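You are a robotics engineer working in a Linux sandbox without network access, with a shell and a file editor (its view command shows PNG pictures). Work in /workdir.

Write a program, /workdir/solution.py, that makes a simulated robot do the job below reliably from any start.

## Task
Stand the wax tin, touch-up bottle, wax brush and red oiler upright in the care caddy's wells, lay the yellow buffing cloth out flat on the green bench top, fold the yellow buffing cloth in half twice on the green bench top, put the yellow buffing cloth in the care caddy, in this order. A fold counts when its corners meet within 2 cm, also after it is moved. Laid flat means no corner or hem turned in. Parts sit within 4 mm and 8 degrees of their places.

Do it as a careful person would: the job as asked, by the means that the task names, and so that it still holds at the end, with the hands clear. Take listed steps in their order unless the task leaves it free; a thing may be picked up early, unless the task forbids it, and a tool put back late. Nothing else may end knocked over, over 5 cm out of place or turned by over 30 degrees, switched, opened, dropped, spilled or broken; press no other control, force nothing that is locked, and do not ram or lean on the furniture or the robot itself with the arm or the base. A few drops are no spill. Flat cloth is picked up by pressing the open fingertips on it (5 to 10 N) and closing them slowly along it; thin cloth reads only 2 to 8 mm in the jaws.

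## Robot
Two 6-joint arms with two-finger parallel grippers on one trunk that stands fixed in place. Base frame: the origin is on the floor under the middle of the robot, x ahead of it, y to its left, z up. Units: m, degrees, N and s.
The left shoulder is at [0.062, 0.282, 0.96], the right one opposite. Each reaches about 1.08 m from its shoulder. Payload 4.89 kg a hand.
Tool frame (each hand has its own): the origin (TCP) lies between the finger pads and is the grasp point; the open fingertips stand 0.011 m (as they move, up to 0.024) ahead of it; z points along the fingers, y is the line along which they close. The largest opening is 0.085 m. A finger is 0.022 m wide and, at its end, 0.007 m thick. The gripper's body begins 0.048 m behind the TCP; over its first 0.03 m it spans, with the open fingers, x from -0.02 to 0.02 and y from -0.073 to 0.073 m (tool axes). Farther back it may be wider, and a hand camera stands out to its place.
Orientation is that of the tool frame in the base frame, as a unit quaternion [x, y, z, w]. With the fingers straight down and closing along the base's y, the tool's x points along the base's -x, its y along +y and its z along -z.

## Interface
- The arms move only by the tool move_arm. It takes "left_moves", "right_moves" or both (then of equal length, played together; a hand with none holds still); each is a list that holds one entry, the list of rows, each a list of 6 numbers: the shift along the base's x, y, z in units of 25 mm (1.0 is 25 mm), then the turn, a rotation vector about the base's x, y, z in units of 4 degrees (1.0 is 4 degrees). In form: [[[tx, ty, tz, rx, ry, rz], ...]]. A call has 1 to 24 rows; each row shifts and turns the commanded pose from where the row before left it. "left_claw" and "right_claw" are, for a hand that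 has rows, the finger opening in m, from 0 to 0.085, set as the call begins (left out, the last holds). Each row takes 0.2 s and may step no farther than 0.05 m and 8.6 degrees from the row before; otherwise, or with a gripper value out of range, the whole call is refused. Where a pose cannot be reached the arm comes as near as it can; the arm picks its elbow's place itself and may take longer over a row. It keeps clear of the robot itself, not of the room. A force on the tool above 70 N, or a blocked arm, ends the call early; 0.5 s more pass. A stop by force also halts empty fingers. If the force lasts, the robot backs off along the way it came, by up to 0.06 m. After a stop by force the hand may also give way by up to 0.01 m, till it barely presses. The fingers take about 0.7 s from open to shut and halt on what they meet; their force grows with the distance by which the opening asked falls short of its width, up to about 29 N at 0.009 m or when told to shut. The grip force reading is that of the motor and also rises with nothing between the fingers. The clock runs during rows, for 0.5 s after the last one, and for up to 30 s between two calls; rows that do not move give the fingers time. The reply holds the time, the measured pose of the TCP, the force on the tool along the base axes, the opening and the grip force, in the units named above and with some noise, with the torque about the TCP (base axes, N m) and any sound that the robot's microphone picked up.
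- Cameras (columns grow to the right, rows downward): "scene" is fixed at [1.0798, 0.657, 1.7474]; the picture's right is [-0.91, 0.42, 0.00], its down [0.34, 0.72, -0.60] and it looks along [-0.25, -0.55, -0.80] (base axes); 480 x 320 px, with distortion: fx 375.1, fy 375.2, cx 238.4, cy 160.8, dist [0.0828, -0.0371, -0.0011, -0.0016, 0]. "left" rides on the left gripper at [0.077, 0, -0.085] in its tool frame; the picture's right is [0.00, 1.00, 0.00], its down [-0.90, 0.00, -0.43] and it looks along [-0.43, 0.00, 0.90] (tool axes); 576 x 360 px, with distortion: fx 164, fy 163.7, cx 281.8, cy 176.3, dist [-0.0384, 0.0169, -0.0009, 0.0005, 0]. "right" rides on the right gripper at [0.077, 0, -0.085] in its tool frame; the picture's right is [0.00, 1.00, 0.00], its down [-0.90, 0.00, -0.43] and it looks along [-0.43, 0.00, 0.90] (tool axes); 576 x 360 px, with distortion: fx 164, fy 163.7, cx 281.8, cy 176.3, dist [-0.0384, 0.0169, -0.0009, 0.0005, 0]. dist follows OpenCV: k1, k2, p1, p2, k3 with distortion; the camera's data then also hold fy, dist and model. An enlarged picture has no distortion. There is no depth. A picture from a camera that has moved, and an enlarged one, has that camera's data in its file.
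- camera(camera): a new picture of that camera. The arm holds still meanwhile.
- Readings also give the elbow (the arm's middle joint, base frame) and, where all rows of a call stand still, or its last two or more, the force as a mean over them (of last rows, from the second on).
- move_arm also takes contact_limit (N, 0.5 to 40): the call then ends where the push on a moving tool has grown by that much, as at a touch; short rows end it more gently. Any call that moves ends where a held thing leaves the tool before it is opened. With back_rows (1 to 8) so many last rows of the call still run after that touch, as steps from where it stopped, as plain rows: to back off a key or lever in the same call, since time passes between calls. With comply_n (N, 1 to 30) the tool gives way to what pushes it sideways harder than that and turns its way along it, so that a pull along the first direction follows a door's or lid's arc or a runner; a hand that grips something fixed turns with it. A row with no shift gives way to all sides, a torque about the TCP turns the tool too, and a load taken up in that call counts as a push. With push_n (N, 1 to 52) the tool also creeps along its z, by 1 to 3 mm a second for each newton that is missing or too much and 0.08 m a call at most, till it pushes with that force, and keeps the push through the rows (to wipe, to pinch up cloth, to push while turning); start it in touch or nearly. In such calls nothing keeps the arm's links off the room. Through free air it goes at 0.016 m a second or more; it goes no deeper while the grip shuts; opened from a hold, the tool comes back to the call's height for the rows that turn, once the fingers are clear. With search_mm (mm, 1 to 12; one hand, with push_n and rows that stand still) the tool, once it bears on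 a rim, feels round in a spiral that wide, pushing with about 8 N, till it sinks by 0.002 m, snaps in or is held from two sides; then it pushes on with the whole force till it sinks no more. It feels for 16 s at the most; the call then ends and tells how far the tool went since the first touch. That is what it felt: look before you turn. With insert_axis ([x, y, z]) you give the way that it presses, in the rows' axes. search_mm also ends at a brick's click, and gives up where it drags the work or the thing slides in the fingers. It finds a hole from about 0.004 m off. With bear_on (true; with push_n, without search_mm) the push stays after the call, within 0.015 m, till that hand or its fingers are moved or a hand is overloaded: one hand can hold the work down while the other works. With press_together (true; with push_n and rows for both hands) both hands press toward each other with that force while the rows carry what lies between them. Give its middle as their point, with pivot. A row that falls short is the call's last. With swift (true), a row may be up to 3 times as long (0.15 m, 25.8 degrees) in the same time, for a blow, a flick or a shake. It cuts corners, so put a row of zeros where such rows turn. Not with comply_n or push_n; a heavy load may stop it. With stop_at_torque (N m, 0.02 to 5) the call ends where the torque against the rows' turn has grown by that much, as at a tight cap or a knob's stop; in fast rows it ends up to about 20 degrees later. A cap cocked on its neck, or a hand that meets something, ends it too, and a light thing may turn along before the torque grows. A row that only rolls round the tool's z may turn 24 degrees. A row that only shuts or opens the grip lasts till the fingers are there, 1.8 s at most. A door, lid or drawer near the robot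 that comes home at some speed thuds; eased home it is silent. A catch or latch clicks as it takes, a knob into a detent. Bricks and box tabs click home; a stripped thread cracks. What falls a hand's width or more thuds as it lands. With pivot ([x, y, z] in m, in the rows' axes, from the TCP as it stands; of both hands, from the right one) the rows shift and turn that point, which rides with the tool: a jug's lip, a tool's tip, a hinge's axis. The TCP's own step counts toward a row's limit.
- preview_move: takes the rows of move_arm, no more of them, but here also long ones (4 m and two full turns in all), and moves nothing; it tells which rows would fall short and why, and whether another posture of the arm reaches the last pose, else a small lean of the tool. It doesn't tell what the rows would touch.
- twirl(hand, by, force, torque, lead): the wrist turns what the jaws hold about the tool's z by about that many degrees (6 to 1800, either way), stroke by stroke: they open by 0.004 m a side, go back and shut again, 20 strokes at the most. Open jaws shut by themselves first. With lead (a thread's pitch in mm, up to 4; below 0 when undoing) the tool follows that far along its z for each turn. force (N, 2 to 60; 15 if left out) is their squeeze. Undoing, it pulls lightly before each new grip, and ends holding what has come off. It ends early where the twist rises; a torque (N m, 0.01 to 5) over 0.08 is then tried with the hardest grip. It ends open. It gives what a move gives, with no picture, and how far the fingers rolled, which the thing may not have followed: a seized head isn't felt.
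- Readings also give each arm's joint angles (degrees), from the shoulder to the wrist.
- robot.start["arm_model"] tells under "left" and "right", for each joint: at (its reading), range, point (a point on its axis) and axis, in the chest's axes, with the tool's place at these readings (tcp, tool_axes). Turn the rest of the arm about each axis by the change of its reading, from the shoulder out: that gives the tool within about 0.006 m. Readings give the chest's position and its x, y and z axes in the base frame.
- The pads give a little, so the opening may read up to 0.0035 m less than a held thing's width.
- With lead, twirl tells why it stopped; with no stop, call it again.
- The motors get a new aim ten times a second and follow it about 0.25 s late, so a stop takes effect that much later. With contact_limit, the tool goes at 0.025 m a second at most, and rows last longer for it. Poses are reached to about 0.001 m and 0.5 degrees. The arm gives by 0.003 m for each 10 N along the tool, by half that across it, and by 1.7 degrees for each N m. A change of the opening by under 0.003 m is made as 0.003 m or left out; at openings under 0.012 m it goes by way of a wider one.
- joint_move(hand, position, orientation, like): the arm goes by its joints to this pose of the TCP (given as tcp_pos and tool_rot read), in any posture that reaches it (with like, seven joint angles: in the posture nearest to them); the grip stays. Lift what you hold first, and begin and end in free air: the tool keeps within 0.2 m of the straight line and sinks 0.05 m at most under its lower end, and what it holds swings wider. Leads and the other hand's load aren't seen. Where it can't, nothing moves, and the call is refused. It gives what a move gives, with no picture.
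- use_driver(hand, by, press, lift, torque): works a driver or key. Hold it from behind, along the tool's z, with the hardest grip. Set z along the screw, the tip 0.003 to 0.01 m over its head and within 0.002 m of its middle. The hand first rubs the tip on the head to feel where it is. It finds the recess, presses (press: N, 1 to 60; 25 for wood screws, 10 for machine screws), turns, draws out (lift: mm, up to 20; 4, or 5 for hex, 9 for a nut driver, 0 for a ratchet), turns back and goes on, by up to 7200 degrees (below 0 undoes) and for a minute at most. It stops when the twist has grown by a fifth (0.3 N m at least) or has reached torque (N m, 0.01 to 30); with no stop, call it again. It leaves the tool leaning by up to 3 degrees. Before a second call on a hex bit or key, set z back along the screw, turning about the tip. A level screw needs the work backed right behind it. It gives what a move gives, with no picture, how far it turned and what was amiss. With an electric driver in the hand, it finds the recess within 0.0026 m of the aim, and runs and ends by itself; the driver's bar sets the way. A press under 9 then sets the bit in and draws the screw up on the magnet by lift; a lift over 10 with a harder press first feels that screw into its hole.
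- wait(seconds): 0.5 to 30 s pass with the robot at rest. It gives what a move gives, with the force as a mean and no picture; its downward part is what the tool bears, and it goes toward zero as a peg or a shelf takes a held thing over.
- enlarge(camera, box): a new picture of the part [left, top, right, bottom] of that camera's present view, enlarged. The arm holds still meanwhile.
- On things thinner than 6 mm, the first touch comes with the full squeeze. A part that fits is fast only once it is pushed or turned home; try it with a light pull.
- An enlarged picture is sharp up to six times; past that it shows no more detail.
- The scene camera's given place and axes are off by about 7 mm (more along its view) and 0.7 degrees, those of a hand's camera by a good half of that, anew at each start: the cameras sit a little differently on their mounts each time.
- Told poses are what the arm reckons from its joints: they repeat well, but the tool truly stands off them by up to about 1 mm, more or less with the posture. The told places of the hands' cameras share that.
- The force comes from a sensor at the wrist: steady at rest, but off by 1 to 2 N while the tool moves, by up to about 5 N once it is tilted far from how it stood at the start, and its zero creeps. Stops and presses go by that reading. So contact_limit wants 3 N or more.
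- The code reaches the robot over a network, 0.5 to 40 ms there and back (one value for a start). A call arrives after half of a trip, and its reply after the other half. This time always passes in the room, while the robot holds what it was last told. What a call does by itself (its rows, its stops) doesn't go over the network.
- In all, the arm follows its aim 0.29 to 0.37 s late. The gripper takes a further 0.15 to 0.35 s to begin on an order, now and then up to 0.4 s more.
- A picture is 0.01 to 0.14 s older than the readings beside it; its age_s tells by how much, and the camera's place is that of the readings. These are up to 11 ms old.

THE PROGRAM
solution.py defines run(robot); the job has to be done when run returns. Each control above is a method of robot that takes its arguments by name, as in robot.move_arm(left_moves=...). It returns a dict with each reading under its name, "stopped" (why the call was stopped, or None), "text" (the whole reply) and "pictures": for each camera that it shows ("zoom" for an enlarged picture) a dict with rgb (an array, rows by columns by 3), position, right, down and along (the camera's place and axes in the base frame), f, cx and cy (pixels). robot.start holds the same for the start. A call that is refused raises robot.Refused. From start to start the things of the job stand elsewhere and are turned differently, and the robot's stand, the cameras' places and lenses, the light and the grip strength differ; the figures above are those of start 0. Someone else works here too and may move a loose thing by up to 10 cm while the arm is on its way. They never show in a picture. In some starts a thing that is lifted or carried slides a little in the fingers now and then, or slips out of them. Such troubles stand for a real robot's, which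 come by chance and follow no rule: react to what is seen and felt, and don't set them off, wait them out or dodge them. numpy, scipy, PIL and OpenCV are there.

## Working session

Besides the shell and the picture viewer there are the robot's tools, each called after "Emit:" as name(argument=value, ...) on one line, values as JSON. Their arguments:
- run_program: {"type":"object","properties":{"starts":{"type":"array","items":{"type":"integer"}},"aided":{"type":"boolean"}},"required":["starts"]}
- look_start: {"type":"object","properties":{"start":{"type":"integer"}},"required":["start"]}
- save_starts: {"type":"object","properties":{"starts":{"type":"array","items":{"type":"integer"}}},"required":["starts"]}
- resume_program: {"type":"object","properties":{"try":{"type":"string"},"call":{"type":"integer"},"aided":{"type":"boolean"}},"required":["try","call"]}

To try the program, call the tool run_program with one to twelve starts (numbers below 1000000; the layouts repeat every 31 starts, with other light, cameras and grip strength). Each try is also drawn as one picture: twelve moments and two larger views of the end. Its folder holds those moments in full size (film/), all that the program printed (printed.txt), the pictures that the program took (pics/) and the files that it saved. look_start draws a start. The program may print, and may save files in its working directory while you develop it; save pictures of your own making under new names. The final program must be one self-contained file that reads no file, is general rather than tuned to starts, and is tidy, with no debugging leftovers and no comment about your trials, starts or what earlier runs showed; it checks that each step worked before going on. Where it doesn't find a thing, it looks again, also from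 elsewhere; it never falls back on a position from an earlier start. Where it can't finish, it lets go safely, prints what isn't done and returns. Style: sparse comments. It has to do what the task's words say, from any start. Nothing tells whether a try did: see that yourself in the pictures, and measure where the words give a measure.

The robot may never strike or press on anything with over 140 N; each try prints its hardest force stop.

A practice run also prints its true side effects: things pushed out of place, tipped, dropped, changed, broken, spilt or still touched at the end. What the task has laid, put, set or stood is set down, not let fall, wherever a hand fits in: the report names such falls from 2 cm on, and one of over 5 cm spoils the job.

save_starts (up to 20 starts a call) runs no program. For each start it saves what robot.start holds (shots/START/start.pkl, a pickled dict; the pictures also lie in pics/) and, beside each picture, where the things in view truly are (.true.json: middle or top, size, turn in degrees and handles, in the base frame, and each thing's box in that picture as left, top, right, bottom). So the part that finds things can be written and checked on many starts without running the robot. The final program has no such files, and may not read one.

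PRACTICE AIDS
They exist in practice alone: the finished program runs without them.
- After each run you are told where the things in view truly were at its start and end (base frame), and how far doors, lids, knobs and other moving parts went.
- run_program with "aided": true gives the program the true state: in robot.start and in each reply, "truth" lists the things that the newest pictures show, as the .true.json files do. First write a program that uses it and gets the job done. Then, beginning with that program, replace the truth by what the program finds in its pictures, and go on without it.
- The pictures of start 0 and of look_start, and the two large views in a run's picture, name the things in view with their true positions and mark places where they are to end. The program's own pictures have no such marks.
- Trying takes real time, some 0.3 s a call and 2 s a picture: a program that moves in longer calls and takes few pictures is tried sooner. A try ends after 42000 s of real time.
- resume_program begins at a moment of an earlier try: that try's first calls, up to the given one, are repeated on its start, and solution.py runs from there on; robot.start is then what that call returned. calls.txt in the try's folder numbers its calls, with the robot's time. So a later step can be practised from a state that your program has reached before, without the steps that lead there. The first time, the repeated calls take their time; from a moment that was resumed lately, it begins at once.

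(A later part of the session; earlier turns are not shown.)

```bash
cd /workdir; cat src/g_clothsee.py src/h_cloth.py
```

```text
# ---------------------------------------------------------------- seeing the cloth

CLOTH = 0.336
Corner = namedtuple('Corner', 'point inward angle flaw')


def yellow_contour(view):
    red, blue, _ = view.tints().transpose(2, 0, 1)
    mask = cv2.morphologyEx(((red > .22) & (blue < -.27)).astype(np.uint8), cv2.MORPH_CLOSE, np.ones((3, 3), np.uint8))
    contours = cv2.findContours(mask, cv2.RETR_EXTERNAL, cv2.CHAIN_APPROX_NONE)[0]
    contour = max(contours, key=cv2.contourArea, default=None)
    if contour is None or cv2.contourArea(contour) < 150:
        raise Trouble('the cloth is not in view')
    return contour[:, 0].astype(float)


def outline(view, height=.002):
    """The cloth's outline on the bench, anticlockwise, a point every millimetre."""
    P = view.on(yellow_contour(view), BENCH_Z + height)
    P = gaussian_filter1d(P, 1., axis=0, mode='wrap')
    if cv2.contourArea(P[:, :2].astype(np.float32), True) < 0:
        P = P[::-1]
    P = np.vstack([P, P[:1]])
    along = np.r_[0, np.cumsum(norm(np.diff(P, axis=0)))]
    return np.stack([np.interp(np.arange(0, along[-1], .001), along, P[:, i]) for i in range(3)], -1)


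def area(P):
    return cv2.contourArea(P[:, :2].astype(np.float32))


def fit_line(points):
    """Middle, direction (first point to last) and scatter."""
    middle = points.mean(0)
    _, spread, axes = np.linalg.svd(points - middle, full_matrices=False)
    return middle, axes[0] * np.sign(axes[0] @ (points[-1] - points[0])), spread[1] / np.sqrt(len(points))


def meet(p, d, q, e):
    return p + d * cross(q - p, e)[2] / (cross(d, e)[2] + 1e-9)


def corners_of(view, P):
    """Pointed places of an outline, those most like a flat corner of the cloth first."""
    ahead, behind = np.roll(P, -16, 0) - P, np.roll(P, 16, 0) - P
    bend = np.where(np.cross(ahead, behind)[:, 2] > 0, angle(ahead, behind), 180)
    tints = view.tints()
    found = []
    for i in np.flatnonzero((bend == minimum_filter1d(bend, 25, mode='wrap')) & (bend < 145)):
        (p, d, rough_a), (q, e, rough_b) = [fit_line(P[(i + s * np.arange(5, 30)) % len(P)]) for s in (1, -1)]
        opening, inward = angle(d, e), unit(unit(p - P[i]) + unit(q - P[i]))
        near = P[(i + np.arange(-8, 9)) % len(P)]
        point = near[np.argmin(near @ inward)]
        around = point + .01 * heading(azimuth(-inward) + span(90, 30))
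        if (sample(tints, view.px(around))[:, 1] > -.2).mean() < .8:
            continue
        inside = point + np.vstack([r * heading(azimuth(inward) + span(30, 10)) for r in (.012, .02, .028, .036)])
        blunt = min(norm(near - meet(p, d, q, e)).min(), .02)
        flaw = (max(blunt - .0015, 0) / .002 + max(rough_a + rough_b - .0005, 0) / .001 + max(opening - 97, 0) / 12
                + max(78 - opening, 0) / 20 + sample(tints, view.px(inside))[:, 2].std() / .12)
        found.append(Corner(point, inward, opening, flaw))
    return sorted(found, key=lambda c: c.flaw)


def quadrangle(P):
    """The four corners, anticlockwise, of the straight sides that fit an outline best."""
    a = np.argmax(norm(P - P.mean(0)))
    P = np.roll(P, -a, 0)
    c = np.argmax(norm(P - P[0]))
    offset = np.cross(P[c] - P[0], P - P[0])[:, 2]
    ends = [0, np.argmin(offset), c, np.argmax(offset), len(P)]
    if min(np.diff(ends)) < 40:
        return None
    lines = [fit_line(P[i + (j - i) // 8:j - (j - i) // 8])[:2] for i, j in zip(ends, ends[1:])]
    return np.array([meet(*lines[i - 1], *lines[i]) for i in range(4)])


def sides(Q):
    return norm(np.roll(Q, -1, 0) - Q)


def bluntness(P, Q):
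    """How far the outline stays from each corner of its quadrangle."""
    return norm(P - Q[:, None]).min(1)


def misfit(P, short, long):
    """How far an outline is from a rectangle with sharp corners; up to 1 it is one."""
    Q = quadrangle(P)
    if Q is None:
        return 99.
    errors = min((np.roll(sides(Q), k) - (short, long, short, long) for k in (0, 1)), key=norm)
    skew = abs(norm(Q[0] - Q[2]) - norm(Q[1] - Q[3]))
    note('   shape', (sides(Q) * 1000).round(), 'blunt %.0f skew %.0f area %.3f' % (bluntness(P, Q).max() * 1000, skew * 1000, area(P) / CLOTH ** 2))  #DEV
    return max(bluntness(P, Q).max() / .008, abs(errors).max() / .009, skew / .03, abs(area(P) - area(Q)) / .002)


# ---------------------------------------------------------------- handling the cloth

JAW = .044
INSET = .032
ROUNDS = 12


def caddy_left(world):
    return caddy_points(world.caddy[None], cube(vec(0, 0), *CADDY_HALF), 0)[0, :, 1].max()


def work_middle(world):
    """Where the cloth is to lie flat: at the front of the bench, left of the caddy."""
    return above((world.front + .2, min(max(caddy_left(world) + .26, .11), world.left - .2)), 0)


def holds(rig, hand):
    return .0012 < rig.width(hand) < .025


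def need_hold(rig, *hands):
    for hand in hands:
        if not holds(rig, hand):
            raise Trouble(f'the cloth is not in the {hand} hand')


def survey(rig, spot=None, half=.25, hand='left'):
    """Look down on the cloth, from elsewhere if it is not wholly in view; gives the picture and the outline."""
    spot = work_middle(rig.world) if spot is None else spot
    rig.park(OTHER[hand])
    rig.rise([hand], .12)
    for _ in range(3):
        eye = vec(min(spot[0] + .02, .95), SIDE[hand] * np.clip(SIDE[hand] * spot[1], 0, .5), BENCH_Z + .14 + half / 2)
        rig.reach(hand, pointing(hand, eye, 0), .085)
        view = rig.picture(hand, cube(spot, half, half, 0))
        try:
            P = outline(view)
            if view.shows(P).all():
                break
        except Trouble:
            pass
        P = outline(rig.picture(hand))
        spot, half = (P.min(0) + P.max(0)) / 2, half + .04
    else:
        raise Trouble('the cloth is not wholly in view')
    show_cloth(rig, view, P)  #DEV
    return view, P


def on_cloth(point, yaw, lean, jaw):
    """The pose with both fingertips on the bench, either side of a point."""
    R = tool(yaw, lean)
    edge = .0095 * np.clip(lean / 10, -1, 1) * R[:, 0]
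    return above(point, .001) - edge - tip(jaw) * R[:, 2], R


def corner_pose(rig, hand, corner, facing, jaw=JAW):
    """Astride the hem that runs most nearly along a heading, clear of the corner's tip, the outer finger just off it."""
    half = np.clip(corner.angle / 2, 20, 45)
    options = [(abs(wrap(yaw - facing)) / 2 + abs(lean), side, yaw, lean) for side in (1, -1) for lean in range(-39, 40, 3)
               for yaw in azimuth(corner.inward) + side * half + vec(0, 180)]
    for _, side, yaw, lean in sorted(options):
        hem = azimuth(corner.inward) + side * half
        point = corner.point + INSET * heading(hem) + (jaw / 2 - .002) * heading(hem - 90 * side)
        pose = on_cloth(point, yaw, lean, jaw)
        if (reachable(hand, pose, 20) and reachable(hand, shifted(pose, .125 * UP), 12)
                and rig.world.clearance(arm_balls(hand, pose, jaw)) > .003):
            return pose
    raise Trouble(f'the {hand} hand cannot get at the corner at {corner.point.round(2)}')


def line_pose(rig, hand, point, along, jaw):
    """Astride a line, as upright as the arm allows."""
    for lean in range(0, 40, 2):
        for yaw in sorted(azimuth(along) + vec(0, 180), key=lambda yaw: abs(wrap(yaw - radial(hand, point)))):
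            pose = on_cloth(point, yaw, lean, jaw)
            if (reachable(hand, pose) and reachable(hand, shifted(pose, .2 * UP), 10)
                    and rig.world.clearance(arm_balls(hand, pose, jaw)) > .003):
                return pose
    raise Trouble(f'the {hand} hand cannot get at the cloth')


def closer_look(rig, hand, corner):
    view = rig.picture(hand, cube(corner.point, .06, .06, 0))
    P = outline(view)
    if norm(P - corner.point).min() > .03:
        raise Trouble('the corner is not where it was')
    near = [c for c in corners_of(view, P) if norm(c.point - corner.point) < .035]
    corner = min(near, key=lambda c: c.flaw + norm(c.point - corner.point) / .015,
                 default=corner._replace(point=P[np.argmin(norm(P - corner.point))]))
    show_corner(rig, hand, view, corner)  #DEV
    return corner


def touch_down(rig, poses, jaw):
    """Set the fingertips on the cloth; gives the poses at which they met it."""
    rig.move({hand: [shifted(pose, .05 * UP), shifted(pose, .012 * UP)] for hand, pose in poses.items()},
             .14, dict.fromkeys(poses, jaw))
    for hand, pose in poses.items():
        rig.move({hand: [shifted(pose, -.006 * UP)]}, touch=4)
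    return {hand: (rig.pose(hand)[0] - pose[0])[2] * UP for hand, pose in poses.items()}


def press_and_close(rig, poses, jaw):
    """Press the open fingertips on the cloth and close them along it."""
    touch_down(rig, poses, jaw)
    rig.still(dict.fromkeys(poses, jaw), 1, push_n=7)
    rig.still(dict.fromkeys(poses, 0), 3, push_n=7)
    note('   pinch', *['%s %.4f lean %.0f' % (h, rig.width(h), angle(p[1][:, 2], -UP)) for h, p in poses.items()])  #DEV
    return all(holds(rig, hand) for hand in poses)


def pinch(rig, hand, corner, facing):
    """Take a corner, with a larger bite after each miss; gives the corner as last seen."""
    for jaw in (JAW, .054, .066):
        rig.rise([hand], .085)
        rig.reach(hand, shifted(corner_pose(rig, hand, corner, facing, jaw), .09 * UP), .07)
        corner = closer_look(rig, hand, corner)
        if press_and_close(rig, {hand: corner_pose(rig, hand, corner, facing, jaw)}, jaw):
            return corner
        rig.still({hand: jaw})
    raise Trouble('the corner will not be pinched')


def let_go(rig, *hands, jaw=JAW):
    rig.still({hand: jaw for hand in hands}, 4)
    rig.rise(hands, .09, speed=.15)


def carry(rig, stops, speed=.2):
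    """Lead the holding hands through stops: for each hand a list of (fingertip point, yaw)."""
    rig.move({hand: [pointing(hand, *stop) for stop in path] for hand, path in stops.items()}, speed)
    need_hold(rig, *stops)


def carry_between(rig, middles, length, speed=.15):
    """The same for both hands side by side, a length apart."""
    carry(rig, {hand: [(middle + vec(0, s * length / 2, 0), rig.yaw(hand)) for middle in middles]
                for hand, s in SIDE.items()}, speed)


def stretch(rig):
    """Hold the cloth up between the hands and draw it just taut; gives the span."""
    middle = work_middle(rig.world) + (-.03, 0, .35)
    slack = np.clip(norm(rig.tips('left') - rig.tips('right')) - .01, .21, .33)
    rig.rise(SIDE, .06)
    line, start = rig.tips('left') - rig.tips('right'), (rig.tips('left') + rig.tips('right')) / 2
    length, slant = norm(line[:2]), azimuth(line)
    carry(rig, {hand: [(start + t * (middle - start) + s * (length + t * (slack - length)) / 2 * heading(slant + t * (90 - slant)),
                        rig.yaw(hand) + t * (90 - slant)) for t in (.25, .5, .75, 1)] for hand, s in SIDE.items()})
    rig.move({hand: [pointing(hand, middle + vec(0, s * .21, 0), rig.yaw(hand))] for hand, s in SIDE.items()}, .007, touch=3)
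    need_hold(rig, *SIDE)
    length = norm(rig.tips('left') - rig.tips('right'))
    note('   taut %.3f' % length, rig.width('left'), rig.width('right'), 'yaws %.0f %.0f' % (rig.yaw('left'), rig.yaw('right')), 'F', rig.now['left_wrist_force'][1], rig.now['right_wrist_force'][1])  #DEV
    show_cloth(rig)  #DEV
    return length - .006


def hanging_length(rig, hand):
    """How far the cloth hangs below a hand, seen from the other one."""
    top = rig.tips(hand)
    view = rig.picture(OTHER[hand])
    rays = view.ray(yellow_contour(view))
    level = unit((top - view.pos) * (1, 1, 0))
    heights = view.pos[2] + rays[:, 2] * ((top - view.pos) @ level) / np.maximum(rays @ level, .1)
    return float(np.clip(top[2] - heights.min(), .15, .46))


def take_tip(rig, hand, spot, way, facing):
    """Look round a spot and pinch the corner that sticks out farthest along a way."""
    rig.rise([hand], .1)
    rig.reach(hand, pointing(hand, above(spot + (.02, 0, 0) + .02 * way, .16), 0), .085)
    view = rig.picture(hand, cube(spot, .14, .14, 0))
    tips = [c for c in corners_of(view, outline(view)) if norm(c.point - spot) < .17 and c.inward @ way < 0]
    keep(view, tips, None, 'tip')  #DEV
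    if not tips:
        raise Trouble('the end of the cloth is not to be seen')
    return pinch(rig, hand, max(tips, key=lambda c: c.point @ way / .012 - c.flaw), facing)


def draw_out(rig, corner):
    """Hang the cloth up, trail it and take its end, hand over hand, till opposite corners are held."""
    hand = 'left'
    corner = pinch(rig, hand, corner, azimuth(corner.inward) + 30)
    for last in (False, False, False, True):
        way = vec(0, SIDE[hand], 0)
        spot = above((rig.world.front + .15, min(work_middle(rig.world)[1] - .14 * SIDE[hand], .32)), 0)
        yaw = wrap(rig.yaw(hand) + azimuth(-way) - azimuth(corner.inward))
        watch = spot + (-.22, 0, .24) - .16 * way
        rig.rise([hand], .12)
        rig.reach(OTHER[hand], (watch, tool(azimuth(spot - watch), 65)), .085)
        rig.move({hand: [pointing(hand, above(spot, .48), yaw)]}, rest=2)
        need_hold(rig, hand)
        length = hanging_length(rig, hand)
        note('   hangs %.3f' % length, hand)  #DEV
        show_cloth(rig)  #DEV
        whole = last or length > .365
        stops = [(0, length + .01), (.08, length - .05), (.22, length - .1), (.3, max(length - .22, .06))]
        carry(rig, {hand: [(above(spot + ahead * way, height), yaw) for ahead, height in stops]}, .16)
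        if not whole:
            carry(rig, {hand: [(above(spot + .3 * way, .012), yaw)]})
            let_go(rig, hand)
            rig.park(hand)
        hand = OTHER[hand]
        corner = take_tip(rig, hand, spot + .06 * way, -way, -60 * SIDE[hand])
        if whole:
            return


def take_hem(rig, length):
    """Lay the cloth down doubled over the held diagonal and move the left hand to its far corner."""
    middle = work_middle(rig.world)
    carry_between(rig, [middle + (x, 0, z) for x, z in ((0, .29), (-.06, .21), (-.14, .05), (-.14, .008))], length)
    let_go(rig, 'left')
    show_cloth(rig)  #DEV
    take_tip(rig, 'left', middle + (.04, 0, 0), vec(1, 0, 0), -135)


def lay_away(rig, length):
    """With a hem taut between the hands, draw the cloth over the front edge onto the bench."""
    edge = above((rig.world.front, work_middle(rig.world)[1]), 0)
    carry_between(rig, [edge + (x, 0, z) for x, z in ((-.04, .345), (-.04, .26), (.32, .008))], length)
    show_cloth(rig)  #DEV
    let_go(rig, *SIDE)


def lay_toward(rig, length):
    """Trail the cloth toward the front edge and let the held hem drop over it, so that the pinches open."""
    edge = above((rig.world.front, work_middle(rig.world)[1]), 0)
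    far = min(np.sqrt(1.06 ** 2 - (edge[1] - length / 2 + .42) ** 2) + .06 - edge[0], .37)
    carry_between(rig, [edge + (far, 0, .345)], length, .18)
    rig.call('wait', seconds=1.)
    carry_between(rig, [edge + (x, 0, z) for x, z in ((far, .325), (far - .12, .25), (.02, .04), (-.04, .005))], length, .2)
    show_cloth(rig)  #DEV
    let_go(rig, *SIDE, jaw=.05)


def draw_back(rig):
    """Press the fingertips on the far corners and draw the overhanging cloth onto the bench."""
    Q = quadrangle(survey(rig, work_middle(rig.world) - (.04, 0, 0))[1])
    if Q is None:
        raise Trouble('the cloth shows no far hem')
    left, right = [max(Q, key=lambda q: q[0] + s * q[1]) for s in SIDE.values()]
    middle, slant, half = (left + right) / 2, azimuth(left - right), norm(left - right) / 2 - .035
    if half < .07:
        raise Trouble('the far hem is bunched up')
    start, end = {}, {}
    for hand, s in SIDE.items():
        here = middle - .03 * heading(slant - 90) + s * half * heading(slant)
        there = vec(rig.world.front + CLOTH, middle[1] + s * (half + .001), 0)
        poses = [[on_cloth(point, radial(hand, there), lean, .03) for point in (here, there)] for lean in range(0, 50, 3)]
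        start[hand], end[hand] = next((pair for pair in poses if reachable(hand, shifted(pair[1], .07 * UP))), poses[-1])
    depth = touch_down(rig, start, .03)
    rig.move({hand: [shifted(end[hand], depth[hand])] for hand in SIDE}, .06, rest=1, push_n=4)
    rig.rise(SIDE, .07)


def brush_out(rig, corner, inward):
    """Stroke outward just above the cloth, so that a corner that has curled up lies down again."""
    hand = 'left' if corner[1] > work_middle(rig.world)[1] else 'right'
    yaw = radial(hand, corner) + wrap(azimuth(inward) + 90 - radial(hand, corner), 180)
    end = pointing(hand, above(corner + .006 * inward, .001), yaw)
    start = shifted(end, .06 * inward)
    rig.park(OTHER[hand])
    rig.rise([hand], .08)
    clear = touch_down(rig, {hand: start}, 0)[hand] + .003 * UP
    rig.move({hand: [shifted(start, clear), shifted(end, clear)]}, .05, rest=10)
    rig.rise([hand], .08)


def hem_pairs(rig, corners):
    """Pairs of corners (left hand's, right hand's) that may end one hem, likeliest first."""
    pairs = []
    for a in corners:
        for b in corners:
            line = a.point - b.point
            way = np.sign(cross(line, a.inward + b.inward)[2])
            if .2 < norm(line) < CLOTH + .03 and 10 < azimuth(line) < 150:
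                try:
                    poses = [corner_pose(rig, hand, c, azimuth(-SIDE[hand] * line)) for hand, c in zip(SIDE, (a, b))]
                except Trouble:
                    continue
                if gap(*[arm_balls(hand, pose, .07) for hand, pose in zip(SIDE, poses)]) > .025:
                    square = (angle(a.inward, heading(azimuth(-line) - 45 * way))
                              + angle(b.inward, heading(azimuth(line) + 45 * way)))
                    askew = sum(abs(R[:, 1] @ unit(line)) for _, R in poses)
                    pairs.append((a.flaw + b.flaw + abs(CLOTH - norm(line)) / .04 + square / 40 + 2 * askew + way, a, b))
    return sorted(pairs, key=lambda pair: pair[0])


def give_up_hold(rig):
    """Lower whatever the hands still hold onto the bench, let it go and draw back."""
    middle = work_middle(rig.world)
    hands = [hand for hand in SIDE if holds(rig, hand)]
    for hand in set(SIDE) - set(hands):
        with suppress(Trouble):
            rig.still({hand: max(rig.width(hand), .04)})
            rig.park(hand)
    with suppress(Trouble):
        if any(rig.tips(hand)[2] > BENCH_Z + .03 for hand in hands):
            high = max(max(rig.tips(hand)[2] for hand in hands) - BENCH_Z, .04)
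            rig.move({hand: [pointing(hand, middle + (0, SIDE[hand] * .085, height), rig.yaw(hand)) for height in (high, .02)]
                      for hand in hands}, .15)
    for hand in hands:
        with suppress(Trouble):
            let_go(rig, hand)
            rig.park(hand)


def fetch(rig):
    """Bring back a cloth that has come to lie in the caddy or beside it, out of the left hand's reach."""
    world = rig.world
    P = survey(rig, in_caddy(world.caddy, 0, TRAY_ROW, BENCH_Z), .3, 'right')[1]
    spots = (P[::10] + vec(.2, .5, .8)[:, None, None] * (P.mean(0) - P[::10])).reshape(-1, 3)
    depth = [cv2.pointPolygonTest(P[:, :2].astype(np.float32), tuple(spot[:2]), True) for spot in spots]
    room = np.minimum(np.maximum(world.caddy_distance(spots), -world.tray_distance(spots)), distance_to_posts(world, spots, None) / 2)
    spot = spots[np.argmax(np.minimum(depth, room - .015))]
    pose = shifted(line_pose(rig, 'right', spot, heading(world.caddy[2] + 90), .06), (ground(world, 'wax tin', spot) - BENCH_Z) * UP)
    rig.reach('right', shifted(pose, .12 * UP), .06)
    if not press_and_close(rig, {'right': pose}, .06):
        raise Trouble('the cloth will not be pinched')
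    middle = work_middle(world)
    carry(rig, {'right': [(point, rig.yaw('right')) for point in
                          (above(spot, .45), middle + (0, -.08, .45), middle + (0, -.08, .25), middle + (0, .04, .02))]})
    let_go(rig, 'right')


def inspect(rig):
    """Look at the cloth and, if it lies open, stroke out its blunt corners."""
    view, P = survey(rig)
    Q = quadrangle(P)
    if Q is not None and area(P) > .93 * CLOTH ** 2 and (bluntness(P, Q) > .008).any():
        misfit(P, CLOTH, CLOTH)  #DEV
        for corner in Q[bluntness(P, Q) > .008]:
            note('   brush')  #DEV
            brush_out(rig, corner, unit(Q.mean(0) - corner))
        view, P = survey(rig)
    return view, P


def spread(rig):
    """Lay the cloth out flat."""
    mishaps, turned_over = 0, True
    for attempt in range(ROUNDS):
        try:
            view, P = inspect(rig)
            note('ROUND', attempt, 'call', rig.n)  #DEV
            if misfit(P, CLOTH, CLOTH) < 1 + .1 * max(attempt - 4, 0):
                return
            corners = corners_of(view, P)
            pairs = hem_pairs(rig, corners[:8]) if area(P) > .6 * CLOTH ** 2 else []
            note('   flaws', [round(float(c.flaw), 1) for c in corners[:5]], 'pairs', [(round(float(p[0]), 1), round(float(p[1].point[0] + p[2].point[0]) / 2, 2)) for p in pairs[:3]])  #DEV
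            if pairs:
                _, a, b = pairs[mishaps % len(pairs)]
                pinch(rig, 'left', a, azimuth(b.point - a.point))
                pinch(rig, 'right', b, azimuth(a.point - b.point))
            elif corners:
                draw_out(rig, corners[mishaps % len(corners)])
            else:
                raise Trouble('the cloth shows no corner')
            length = stretch(rig)
            if length > .315:
                take_hem(rig, length)
                pairs, length = [], stretch(rig)
            # Laying away turns the cloth over, which brings up what is tucked under.
            turned_over = not (pairs and turned_over)
            note('   lay', 'away' if turned_over else 'toward')  #DEV
            if turned_over:
                lay_away(rig, length)
            else:
                lay_toward(rig, length)
                draw_back(rig)
            mishaps = 0
        except Trouble as trouble:
            note('TROUBLE', trouble)  #DEV
            mishaps += 1
            give_up_hold(rig)
    raise Trouble('the cloth does not lie flat')
```

```bash
cd /workdir; cat src/i_fold.py src/z_run.py; cat dev/devlib.py dev/build.sh dev/cl.sh dev/att.py dev/guard2.py
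```

```text
# ---------------------------------------------------------------- folding and stowing

HALF = CLOTH / 2
SPLAY, CARRY_LEAN = 8, 42
SHELF_JAW, BITE, SIDE_INSET = .036, .026, .02
CREEP = .004  # how far the top half draws back as the folded cloth is laid in the tray


def in_order(Q):
    """Corners from the near right one on, anticlockwise."""
    return np.roll(Q, -np.argmin(Q[:, 0] + Q[:, 1]), 0)


def first_fold(rig, Q, jaw=.05):
    """Pinch both ends of the line that halves the cloth, lift it and lay it down with the halves trailing."""
    a, b, c, d = in_order(Q)
    middle, line = above(Q.mean(0), 0), (c + d - a - b) / 2
    poses = {hand: line_pose(rig, hand, middle + s * (line / 2 - .016 * unit(line)), line, jaw) for hand, s in SIDE.items()}
    note('   fold', {h: (p[0][:2].round(2).tolist(), round(attitude(h, p)[0]), round(norm(attitude(h, p)[1]))) for h, p in poses.items()})  #DEV
    for hand, pose in poses.items():
        rig.reach(hand, shifted(pose, .09 * UP), jaw)
    if not press_and_close(rig, poses, jaw):
        raise Trouble('the fold line will not be pinched')
    edge, T = above((rig.world.front, max(caddy_left(rig.world) + .22, .08)), 0), turn(UP, 90 - azimuth(line))
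    stops = [edge + (x, 0, z) for x, z in ((-.06, HALF + .025), (.02, HALF - .04), (HALF + .03, .006))]
    paths = {hand: [(stop + T @ (p - middle), T @ R) for stop in stops] for hand, (p, R) in poses.items()}
    rig.move({hand: [shifted(poses[hand], (HALF + .025) * UP), path[0]] for hand, path in paths.items()}, .12, rest=3)
    show_cloth(rig)  #DEV
    need_hold(rig, *SIDE)
    rig.move({hand: path[1:] for hand, path in paths.items()}, .1)
    let_go(rig, *SIDE, jaw=.03)


def slide(rig, paths, jaw):
    """Press fingertips on the cloth and lead them through poses."""
    for hand, path in paths.items():
        rig.reach(hand, shifted(path[0], .07 * UP), jaw)
    depth = touch_down(rig, {hand: path[0] for hand, path in paths.items()}, jaw)
    rig.move({hand: [shifted(pose, depth[hand]) for pose in path[1:]] for hand, path in paths.items()}, .05, rest=1, push_n=4)
    rig.rise(paths, .1, speed=.15)


def turn_strip(rig, Q):
    """Turn the folded strip end-on to the front edge, its closed side to the left."""
    a, b, c, d = in_order(Q)
    start, slant = Q.mean(0), azimuth(c + d - a - b)
    goal = above((rig.world.front + HALF + .01, max(caddy_left(rig.world) + .14, .06)), 0)
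    stops = [(start + (goal - start) * (min(2 * t, 1), t * t, 0), slant + t * (180 - slant)) for t in np.linspace(0, 1, 7)]
    slide(rig, {'left': [on_cloth(middle + .12 * heading(course), course - 180, 20, .03) for middle, course in stops],
                'right': [pointing('right', middle - .12 * heading(course), course - 180) for middle, course in stops]}, .03)


def level(hand, point, lean, jaw=0.):
    """Fingers closing up and down, pitched to point away from the robot, with the lower one's tip at a point."""
    R = turn(heading(-90), lean) @ tool(-90 * SIDE[hand], SPLAY)
    return point + jaw / 2 * SIDE[hand] * R[:, 1] - tip(jaw) * R[:, 2], R


def feed(rig, corner, aside, overhang, handle):
    """Hold the right hand's lower finger flush with the bench, slide a corner of the cloth onto it and grip."""
    shelf = above((rig.world.front - .004, corner[1] + aside), -.003)
    rig.reach('right', level('right', shelf + (-.06, -.08, .15), 30, SHELF_JAW), SHELF_JAW)
    rig.move({'right': [level('right', shelf + by, 84, SHELF_JAW) for by in (vec(-.05, -.03, .03), vec(-.012, 0, 0))]})
    rig.move({'right': [level('right', shelf, 84, SHELF_JAW)]}, touch=4)
    shift = vec(rig.world.front - overhang - corner[0], 0, 0)
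    slide(rig, {'left': [on_cloth(point, 0, 0, .05) for point in (handle, handle + shift)]}, .05)
    show_cloth(rig)  #DEV
    keep(rig.picture('right', cube(shelf + (0, .04, 0), .06, .1, .04)), tag='level')  #DEV
    rig.still({'right': 0}, 3)
    note('   level grip', rig.width('right'))  #DEV
    need_hold(rig, 'right')
    return shelf[1]


def second_fold(rig, Q):
    """Take the strip's near end by its faces, lay the strip out and bring that end back over it."""
    a, b, c, d = in_order(Q)
    y = feed(rig, a, SIDE_INSET, BITE + .005, (a + d) / 2 + .075 * unit(b - a))
    apart = HALF - 2 * SIDE_INSET
    grip = above((rig.world.front - .004, y + apart), 0)
    rig.move({'left': [level('left', grip + by, lean, .05) for by, lean in
                       ((vec(-.04, .04, .12), 20), (vec(-.05, 0, -.005), 60), (vec(-.03, 0, -.022), 60))]}, claw={'left': .05})
    rig.move({'left': [level('left', grip + (-.003, 0, z), 60, .05) for z in (-.022, 0)]}, .06)
    keep(rig.picture('left', cube(grip - (0, .04, 0), .06, .1, .04)), tag='level')  #DEV
    rig.still({'left': 0}, 3)
    note('   level grip', rig.width('left'))  #DEV
    show_cloth(rig)  #DEV

    def lead(right, along, stops, speed):
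        need_hold(rig, *SIDE)
        rig.move({hand: [level(hand, right + (hand == 'left') * apart * along + (x, 0, z), lean) for x, z, lean in stops]
                  for hand in SIDE}, speed, rest=1)
        show_cloth(rig)  #DEV

    right = above((rig.world.front, y), 0)
    lead(right, heading(90), ((0, .05, 58), (.05, .22, 30), (.05, .34, 25), (-.04, .34, 25)), .15)
    lead(right, heading(90), ((-.04, .26, 25), (.28, .1, 30), (.19, .125, 30)), .13)
    near = {hand: closer_look(rig, hand, Corner(right + (.02, apart / 2 + s * HALF / 2, 0), heading(-45 * s), 90, 0)).point
            for hand, s in SIDE.items()}
    along = unit(near['left'] - near['right'])
    goal = above(near['right'] + (SIDE_INSET - CREEP) * along + (BITE - CREEP) * cross(along, UP), 0)
    lead(goal, along, ((.07, .075, 45), (0, .018, 58)), .08)
    rig.still(dict.fromkeys(SIDE, .02), 3)
    rig.move({hand: [shifted(rig.pose(hand), vec(*by)) for by in ((-.04, 0, .01), (-.04, 0, .08))] for hand in SIDE}, .1)


def turn_stack(rig, Q):
    """Turn the folded cloth till its own four corners, the near right ones, point at the front edge."""
    stack, middle = in_order(Q)[0], Q.mean(0)
    twist = wrap(180 + SPLAY - azimuth(stack - middle))
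    goal = above((rig.world.front + norm(stack - middle) + .005, max(middle[1], caddy_left(rig.world) + .13)), 0)
    slide(rig, {'left': [on_cloth(middle, -twist, 0, .07), on_cloth(goal, 0, 0, .07)]}, .07)


def tray_path(rig, start):
    """The best way from a pose to trail the hanging cloth along a diagonal of the tray and draw back.

    The fingers stay leant to the same side throughout, so that the cloth's weight keeps its layers together.
    """
    middle = in_caddy(rig.world.caddy, 0, TRAY_ROW, FLOOR_Z)
    half = HALF / np.sqrt(2)
    hang = 2 * half - .035
    options = [(abs(wrap(yaw - 180 - radial('right', middle))) / 4 - lean, yaw, lean)
               for yaw in rig.world.caddy[2] + vec(45, 135, 225, 315) for lean in range(10, 41, 5)]
    for _, yaw, last in sorted(options):
        end = middle + (hang - half - .002) * heading(yaw) + .014 * UP
        stops = [(hang - .02, hang + .09, CARRY_LEAN), (hang - .02, hang + .02, CARRY_LEAN), (hang - .06, hang - .04, CARRY_LEAN),
                 (.07, .06, CARRY_LEAN), (0, 0, last), (-.02, .035, last), (-.02, .1, last)]
        path = [(end - back * heading(yaw) + height * UP - tip(0) * R[:, 2], R)
                for back, height, lean in stops for R in [tool(yaw - 90, lean, yaw + 180)]]
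        if (reachable('right', path[1], 12) and rig.world.clearance(arm_balls('right', path[4], .03)) > .002
                and not rig.fault(rig.track({'right': path}, .24, {'right': start}), {'right': .03})):
            note('   tray way %.0f (%.0f) lean %d' % (wrap(yaw - rig.world.caddy[2]), yaw, last))  #DEV
            return path
    raise Trouble('the right hand cannot bring the cloth into the caddy')


def stow(rig, Q):
    """Take the cloth's four corners by their faces and trail it into the tray."""
    stack = Q[np.argmin(Q[:, 0])]
    y = feed(rig, stack, .004, .04, (stack + 3 * Q.mean(0)) / 4)
    rig.park('left')
    rig.move({'right': [level('right', above((rig.world.front + x, y), z), lean) for x, z, lean in
                        ((0, .04, 80), (.03, .14, 50), (.08, .28, CARRY_LEAN))]}, .12)
    show_cloth(rig)  #DEV
    path = tray_path(rig, rig.pose('right'))
    need_hold(rig, 'right')
    rig.move({'right': path[:2]}, .15, rest=3)
    need_hold(rig, 'right')
    rig.move({'right': path[2:5]}, .1)
    show_cloth(rig)  #DEV
    rig.still({'right': .03}, 4)
    rig.move({'right': path[5:]}, .1, skip=['caddy'])
    view = survey(rig, in_caddy(rig.world.caddy, 0, TRAY_ROW, BENCH_Z), .16, 'right')[0]
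    P = outline(view, .012)
    note('   in tray %.0f misfit %.1f' % (1000 * rig.world.tray_distance(P).max(), misfit(P, HALF, HALF)))  #DEV
    if rig.world.tray_distance(P).max() > .01 or misfit(P, HALF, HALF) > 3:
        raise Trouble('the cloth does not lie folded in the tray')


# ---------------------------------------------------------------- the job

# each step with the rectangle that the cloth has to show before it
CLOTH_STEPS = ((first_fold, CLOTH, CLOTH), (turn_strip, HALF, CLOTH), (second_fold, HALF, CLOTH),
               (turn_stack, HALF, HALF), (stow, HALF, HALF))


def fill_wells(rig):
    find_items(rig.world, look_over(rig))
    for name in ITEMS:
        stand_in_well(rig, name)
    del rig.world.posts['cloth']


def cloth_step(rig, step, short, long):
    """Do a step if the cloth has the right shape, and again if a mishap has left it as it lay."""
    before = None
    for _ in range(3):
        P = survey(rig)[1]
        note('STEP', step.__name__, rig.n)  #DEV
        if misfit(P, short, long) > 1.7 or before is not None and bluntness(P, before).max() > .02:
            raise Trouble('the cloth does not lie as it should')
        before = quadrangle(P)
        try:
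            return step(rig, before)
        except Trouble as trouble:
            note('TROUBLE', trouble)  #DEV
            give_up_hold(rig)
    raise Trouble('the cloth cannot be folded and stowed')


def fold_and_stow(rig):
    """Whenever the cloth comes out wrong, begin again by spreading it."""
    for attempt in range(4):
        try:
            if attempt and not within_left_reach(rig):
                fetch(rig)
            spread(rig)
            note('FLAT', rig.n)  #DEV
            for step, short, long in CLOTH_STEPS:
                if step is turn_stack:
                    fill_wells(rig)
                cloth_step(rig, step, short, long)
            note('STOWED', rig.n)  #DEV
            return
        except Trouble as trouble:
            note('TROUBLE', trouble)  #DEV
            last = trouble
            give_up_hold(rig)
    raise last


def within_left_reach(rig):
    with suppress(Trouble):
        P = survey(rig)[1]
        return rig.world.caddy_distance(P).min() > 0 and P[:, 1].mean() > -.08
    return False


def run(robot):
    rig = Rig(robot)
    try:
        for hand in SIDE:
            rig.calibrate(hand)
        fill_wells(rig)
        note('ITEMS DONE', rig.n, rig.now['time_s'])  #DEV
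        fold_and_stow(rig)
    except Trouble as trouble:
        missing = [name for name in ITEMS if name not in rig.world.seated]
        print(f'Stopped because {trouble}. Not done:', *[f'standing the {name} in its well;' for name in missing],
              'folding the cloth and putting it in the caddy.')
    for hand in SIDE:
        with suppress(Trouble):
            rig.park(hand)


import time
_T0=time.time()
def note(*a):
    with open('log.txt','a') as f: f.write(' '.join(map(str,a))+'\n')
Rig.n=0; Rig.truth=None
def trace(rig,control,r):
    rig.n+=1; _RIG[0]=rig
    if r.get('truth'): rig.truth=r['truth']
    extra=[l for l in r['text'].split('\n') if not l.startswith(('time_s','left_','right_','chest','left joints','right joints','taken','stops so far')) and 'times; it has' not in l and 'as much as was asked' not in l]
    if extra: note('   !',rig.n,control,' | '.join(extra)[:260])
def true(rig,name,key='centre'):
    return next((t for t in rig.truth or [] if name in t['name'] and key in t),None)
_K=[0]
def keep(view,marks=(),line=None,tag=''):
    im=view.rgb[...,::-1].copy()
    if line is not None: cv2.polylines(im,[view.px(line).round().astype(np.int32)],True,(255,0,255),1)
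    for c in marks:
        a,b=view.px(np.array([c.point,c.point+.02*c.inward])).round().astype(int); cv2.line(im,tuple(a),tuple(b),(255,0,0),1,cv2.LINE_AA); cv2.putText(im,'%.1f'%c.flaw,tuple(a+(4,-4)),0,.5,(255,255,255),1,cv2.LINE_AA)
    _K[0]+=1; cv2.imwrite('v%02d_%s.jpg'%(_K[0],tag),im)
def show_cloth(rig,view=None,P=None):
    if view is not None: keep(view,corners_of(view,P)[:5],None,'survey')
    elif rig.truth: rig.picture('scene')
    t=true(rig,'cloth')
    if t: note('   cloth',[[round(1000*x) for x in (c[0],c[1],c[2]-.74)] for c in t['own_corners']],t['lies_open'],'top',round(1000*(t['top_z']-.74)),'t=%.0f/%.0f'%(rig.now['time_s'],time.time()-_T0))
def show_corner(rig,hand,view,c):
    keep(view,[c],None,hand); t=true(rig,'cloth'); s=''
    if t:
        C=np.array(t['own_corners']); k=np.argmin(norm(C-c.point)); s='true %d off %s'%(k,((C[k]-c.point)*1000).round())
    note('   corner',hand,c.point[:2].round(3),'az %.0f angle %.0f flaw %.1f'%(azimuth(c.inward),c.angle,c.flaw),s)
def true_world(rig):
    rig.picture('scene'); W=rig.world; b=true(rig,'bench','top')['top']; c=true(rig,'caddy')
    W.front,W.back,W.right,W.left=b[0]-.325,b[0]+.325,b[1]-.52,b[1]+.52; W.caddy=vec(*c['centre'][:2],c['yaw'])
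    for n,r,h,u in (('tin',.028,.041,-.0747),('bottle',.018,.086,-.0075),('brush',.013,.083,.0451),('oiler',.011,.084,.0911)):
        W.posts[n]=[(*in_caddy(W.caddy,u,WELL_ROW,0)[:2],r,FLOOR_Z+h)]
import pickle
_V=[]
def save(kind,rig,view,**k):
    _V.append(0); pickle.dump(dict(kind=kind,view=dict(view.__dict__),truth=rig.truth,poses={h:(*rig.pose(h),rig.width(h)) for h in SIDE},**k),open('d%02d.pkl'%len(_V),'wb'))
_RIG=[None]
def off_truth(rig,name,foot,axis=UP):
    t=true(_RIG[0],name) if _RIG[0] else None
    return '' if not t else 'true %s tilt %d/%.0f'%(((vec(*t['centre'])-foot-axis*ITEMS[name].height/2)*1000).round().astype(int).tolist(),t['tilt'],angle(axis,UP))
#!/bin/bash
# build.sh MAIN : dev build of solution.py
cd /workdir
cat src/[a-y]_*.py dev/devlib.py $@ dev/guard2.py > solution.py && python3 -c "import solution"
#!/bin/bash
# cl.sh RUN [starts]: compact cloth log
cd /workdir; r=$1; shift
for d in $(if [ $# -gt 0 ]; then for s in $@; do echo runs/${r}_start$s; done; else ls -d runs/${r}_*; fi); do echo -n "== ${d##*t}"; sed -n '/ITEMS DONE/,$p' $d/log.txt | python3 -c "
import sys,re,itertools,math
last=gap='';C=None
def spread(step):
    d=lambda i,j:math.dist(C[i],C[j])
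    if step in('turn_strip','second_fold'): return '%d,%d'%tuple(sorted(min(([d(0,1),d(2,3)],[d(0,3),d(1,2)]),key=sum)))
    return '%d'%max(d(i,j) for i,j in itertools.combinations(range(4),2)) if step!='first_fold' else ''
for l in sys.stdin:
    l=l.strip(); w=l.split()
    if not w: continue
    if w[0]=='cloth': last=re.search(r'\]\] ([\d.]+)',l).group(1); C=eval(l[6:l.index(']]')+2])
    elif w[0]=='ROUND': print('\n R%s@%s o%s'%(w[1],w[3],last),end=' ')
    elif w[0]=='FLAT': print('\n FLAT o'+last,end=' ')
    elif w[0]=='STEP': print('>'+w[1][:7]+'@'+w[2],C and spread(w[1]),end=' ')
    elif w[0]=='STOWED': print('STOWED',C and spread(''),end=' ')
    elif w[0]=='shape': print(re.sub(r'[.\s]+(?=[\s\]])','',l[6:]).replace('. ',' ').replace('blunt ','b').replace('skew ','s').replace('area 0','a').replace('area ','a'),end=' ') if float(w[-1])>.85 or ${SHAPES:-0} else 0
    elif w[0]=='hangs': print('H'+w[1][2:],end=' ')
    elif w[0]=='taut': print('T'+w[1][2:],end=' ')
    elif w[0]=='lay': print(w[1],end=' ')
    elif w[0]=='brush': print('B',end=' ')
    elif w[0]=='pinch': print('/'.join(w[i][0]+'%.0f'%(1000*float(w[i+1])) for i in range(1,len(w),4)),end=' ')
    elif w[0]=='flaws': m=re.search(r'pairs \[(\(.*?\))',l); print(m.group(1).replace(' ','') if m else '',end=' ')
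    elif w[0]=='TROUBLE' or 'Trouble:' in l or 'Error' in l: print('!'+re.sub('stopped in |the ','',l[8:])[:52],end=' ')
    elif w[0]=='level': print('g%.1f'%(1000*float(w[2])),end=' ')
    elif w[0] in('real','in'): print(l,end=' ')
print()"; done

def attach(robot):
    rig=Rig(robot); rig.lens={}
    for h in ('scene','left','right'): rig.lens[h]=robot.camera(camera=h)['pictures'][h]
    rig.now=robot.wait(seconds=.5); true_world(rig)
    free=[h for h in SIDE if rig.width(h)>.03]
    if free: rig.rise(free,.12); rig.still({h:.085 for h in free},4)
    for h in free: rig.calibrate(h)
    for h in SIDE:
        v=View(rig.lens[h]); T=v.tints().reshape(-1,3); g=T[(T[:,0]<-.1)&(T[:,1]<-.02)&(T[:,1]>-.4)&(T[:,2]>3.6)]
        rig.green[h]=np.median(g,0)
    note('ITEMS DONE',work_middle(rig.world),rig.green['left'].round(2),rig.green['right'].round(2)); return rig
def own(rig):
    rig.picture('scene'); return np.array(true(rig,'cloth')['own_corners'])

_run=run
def run(robot):
    try: _run(robot)
    except Exception:
        import traceback; note('CRASH',traceback.format_exc())
    note('real %.0f'%(time.time()-_T0))
```

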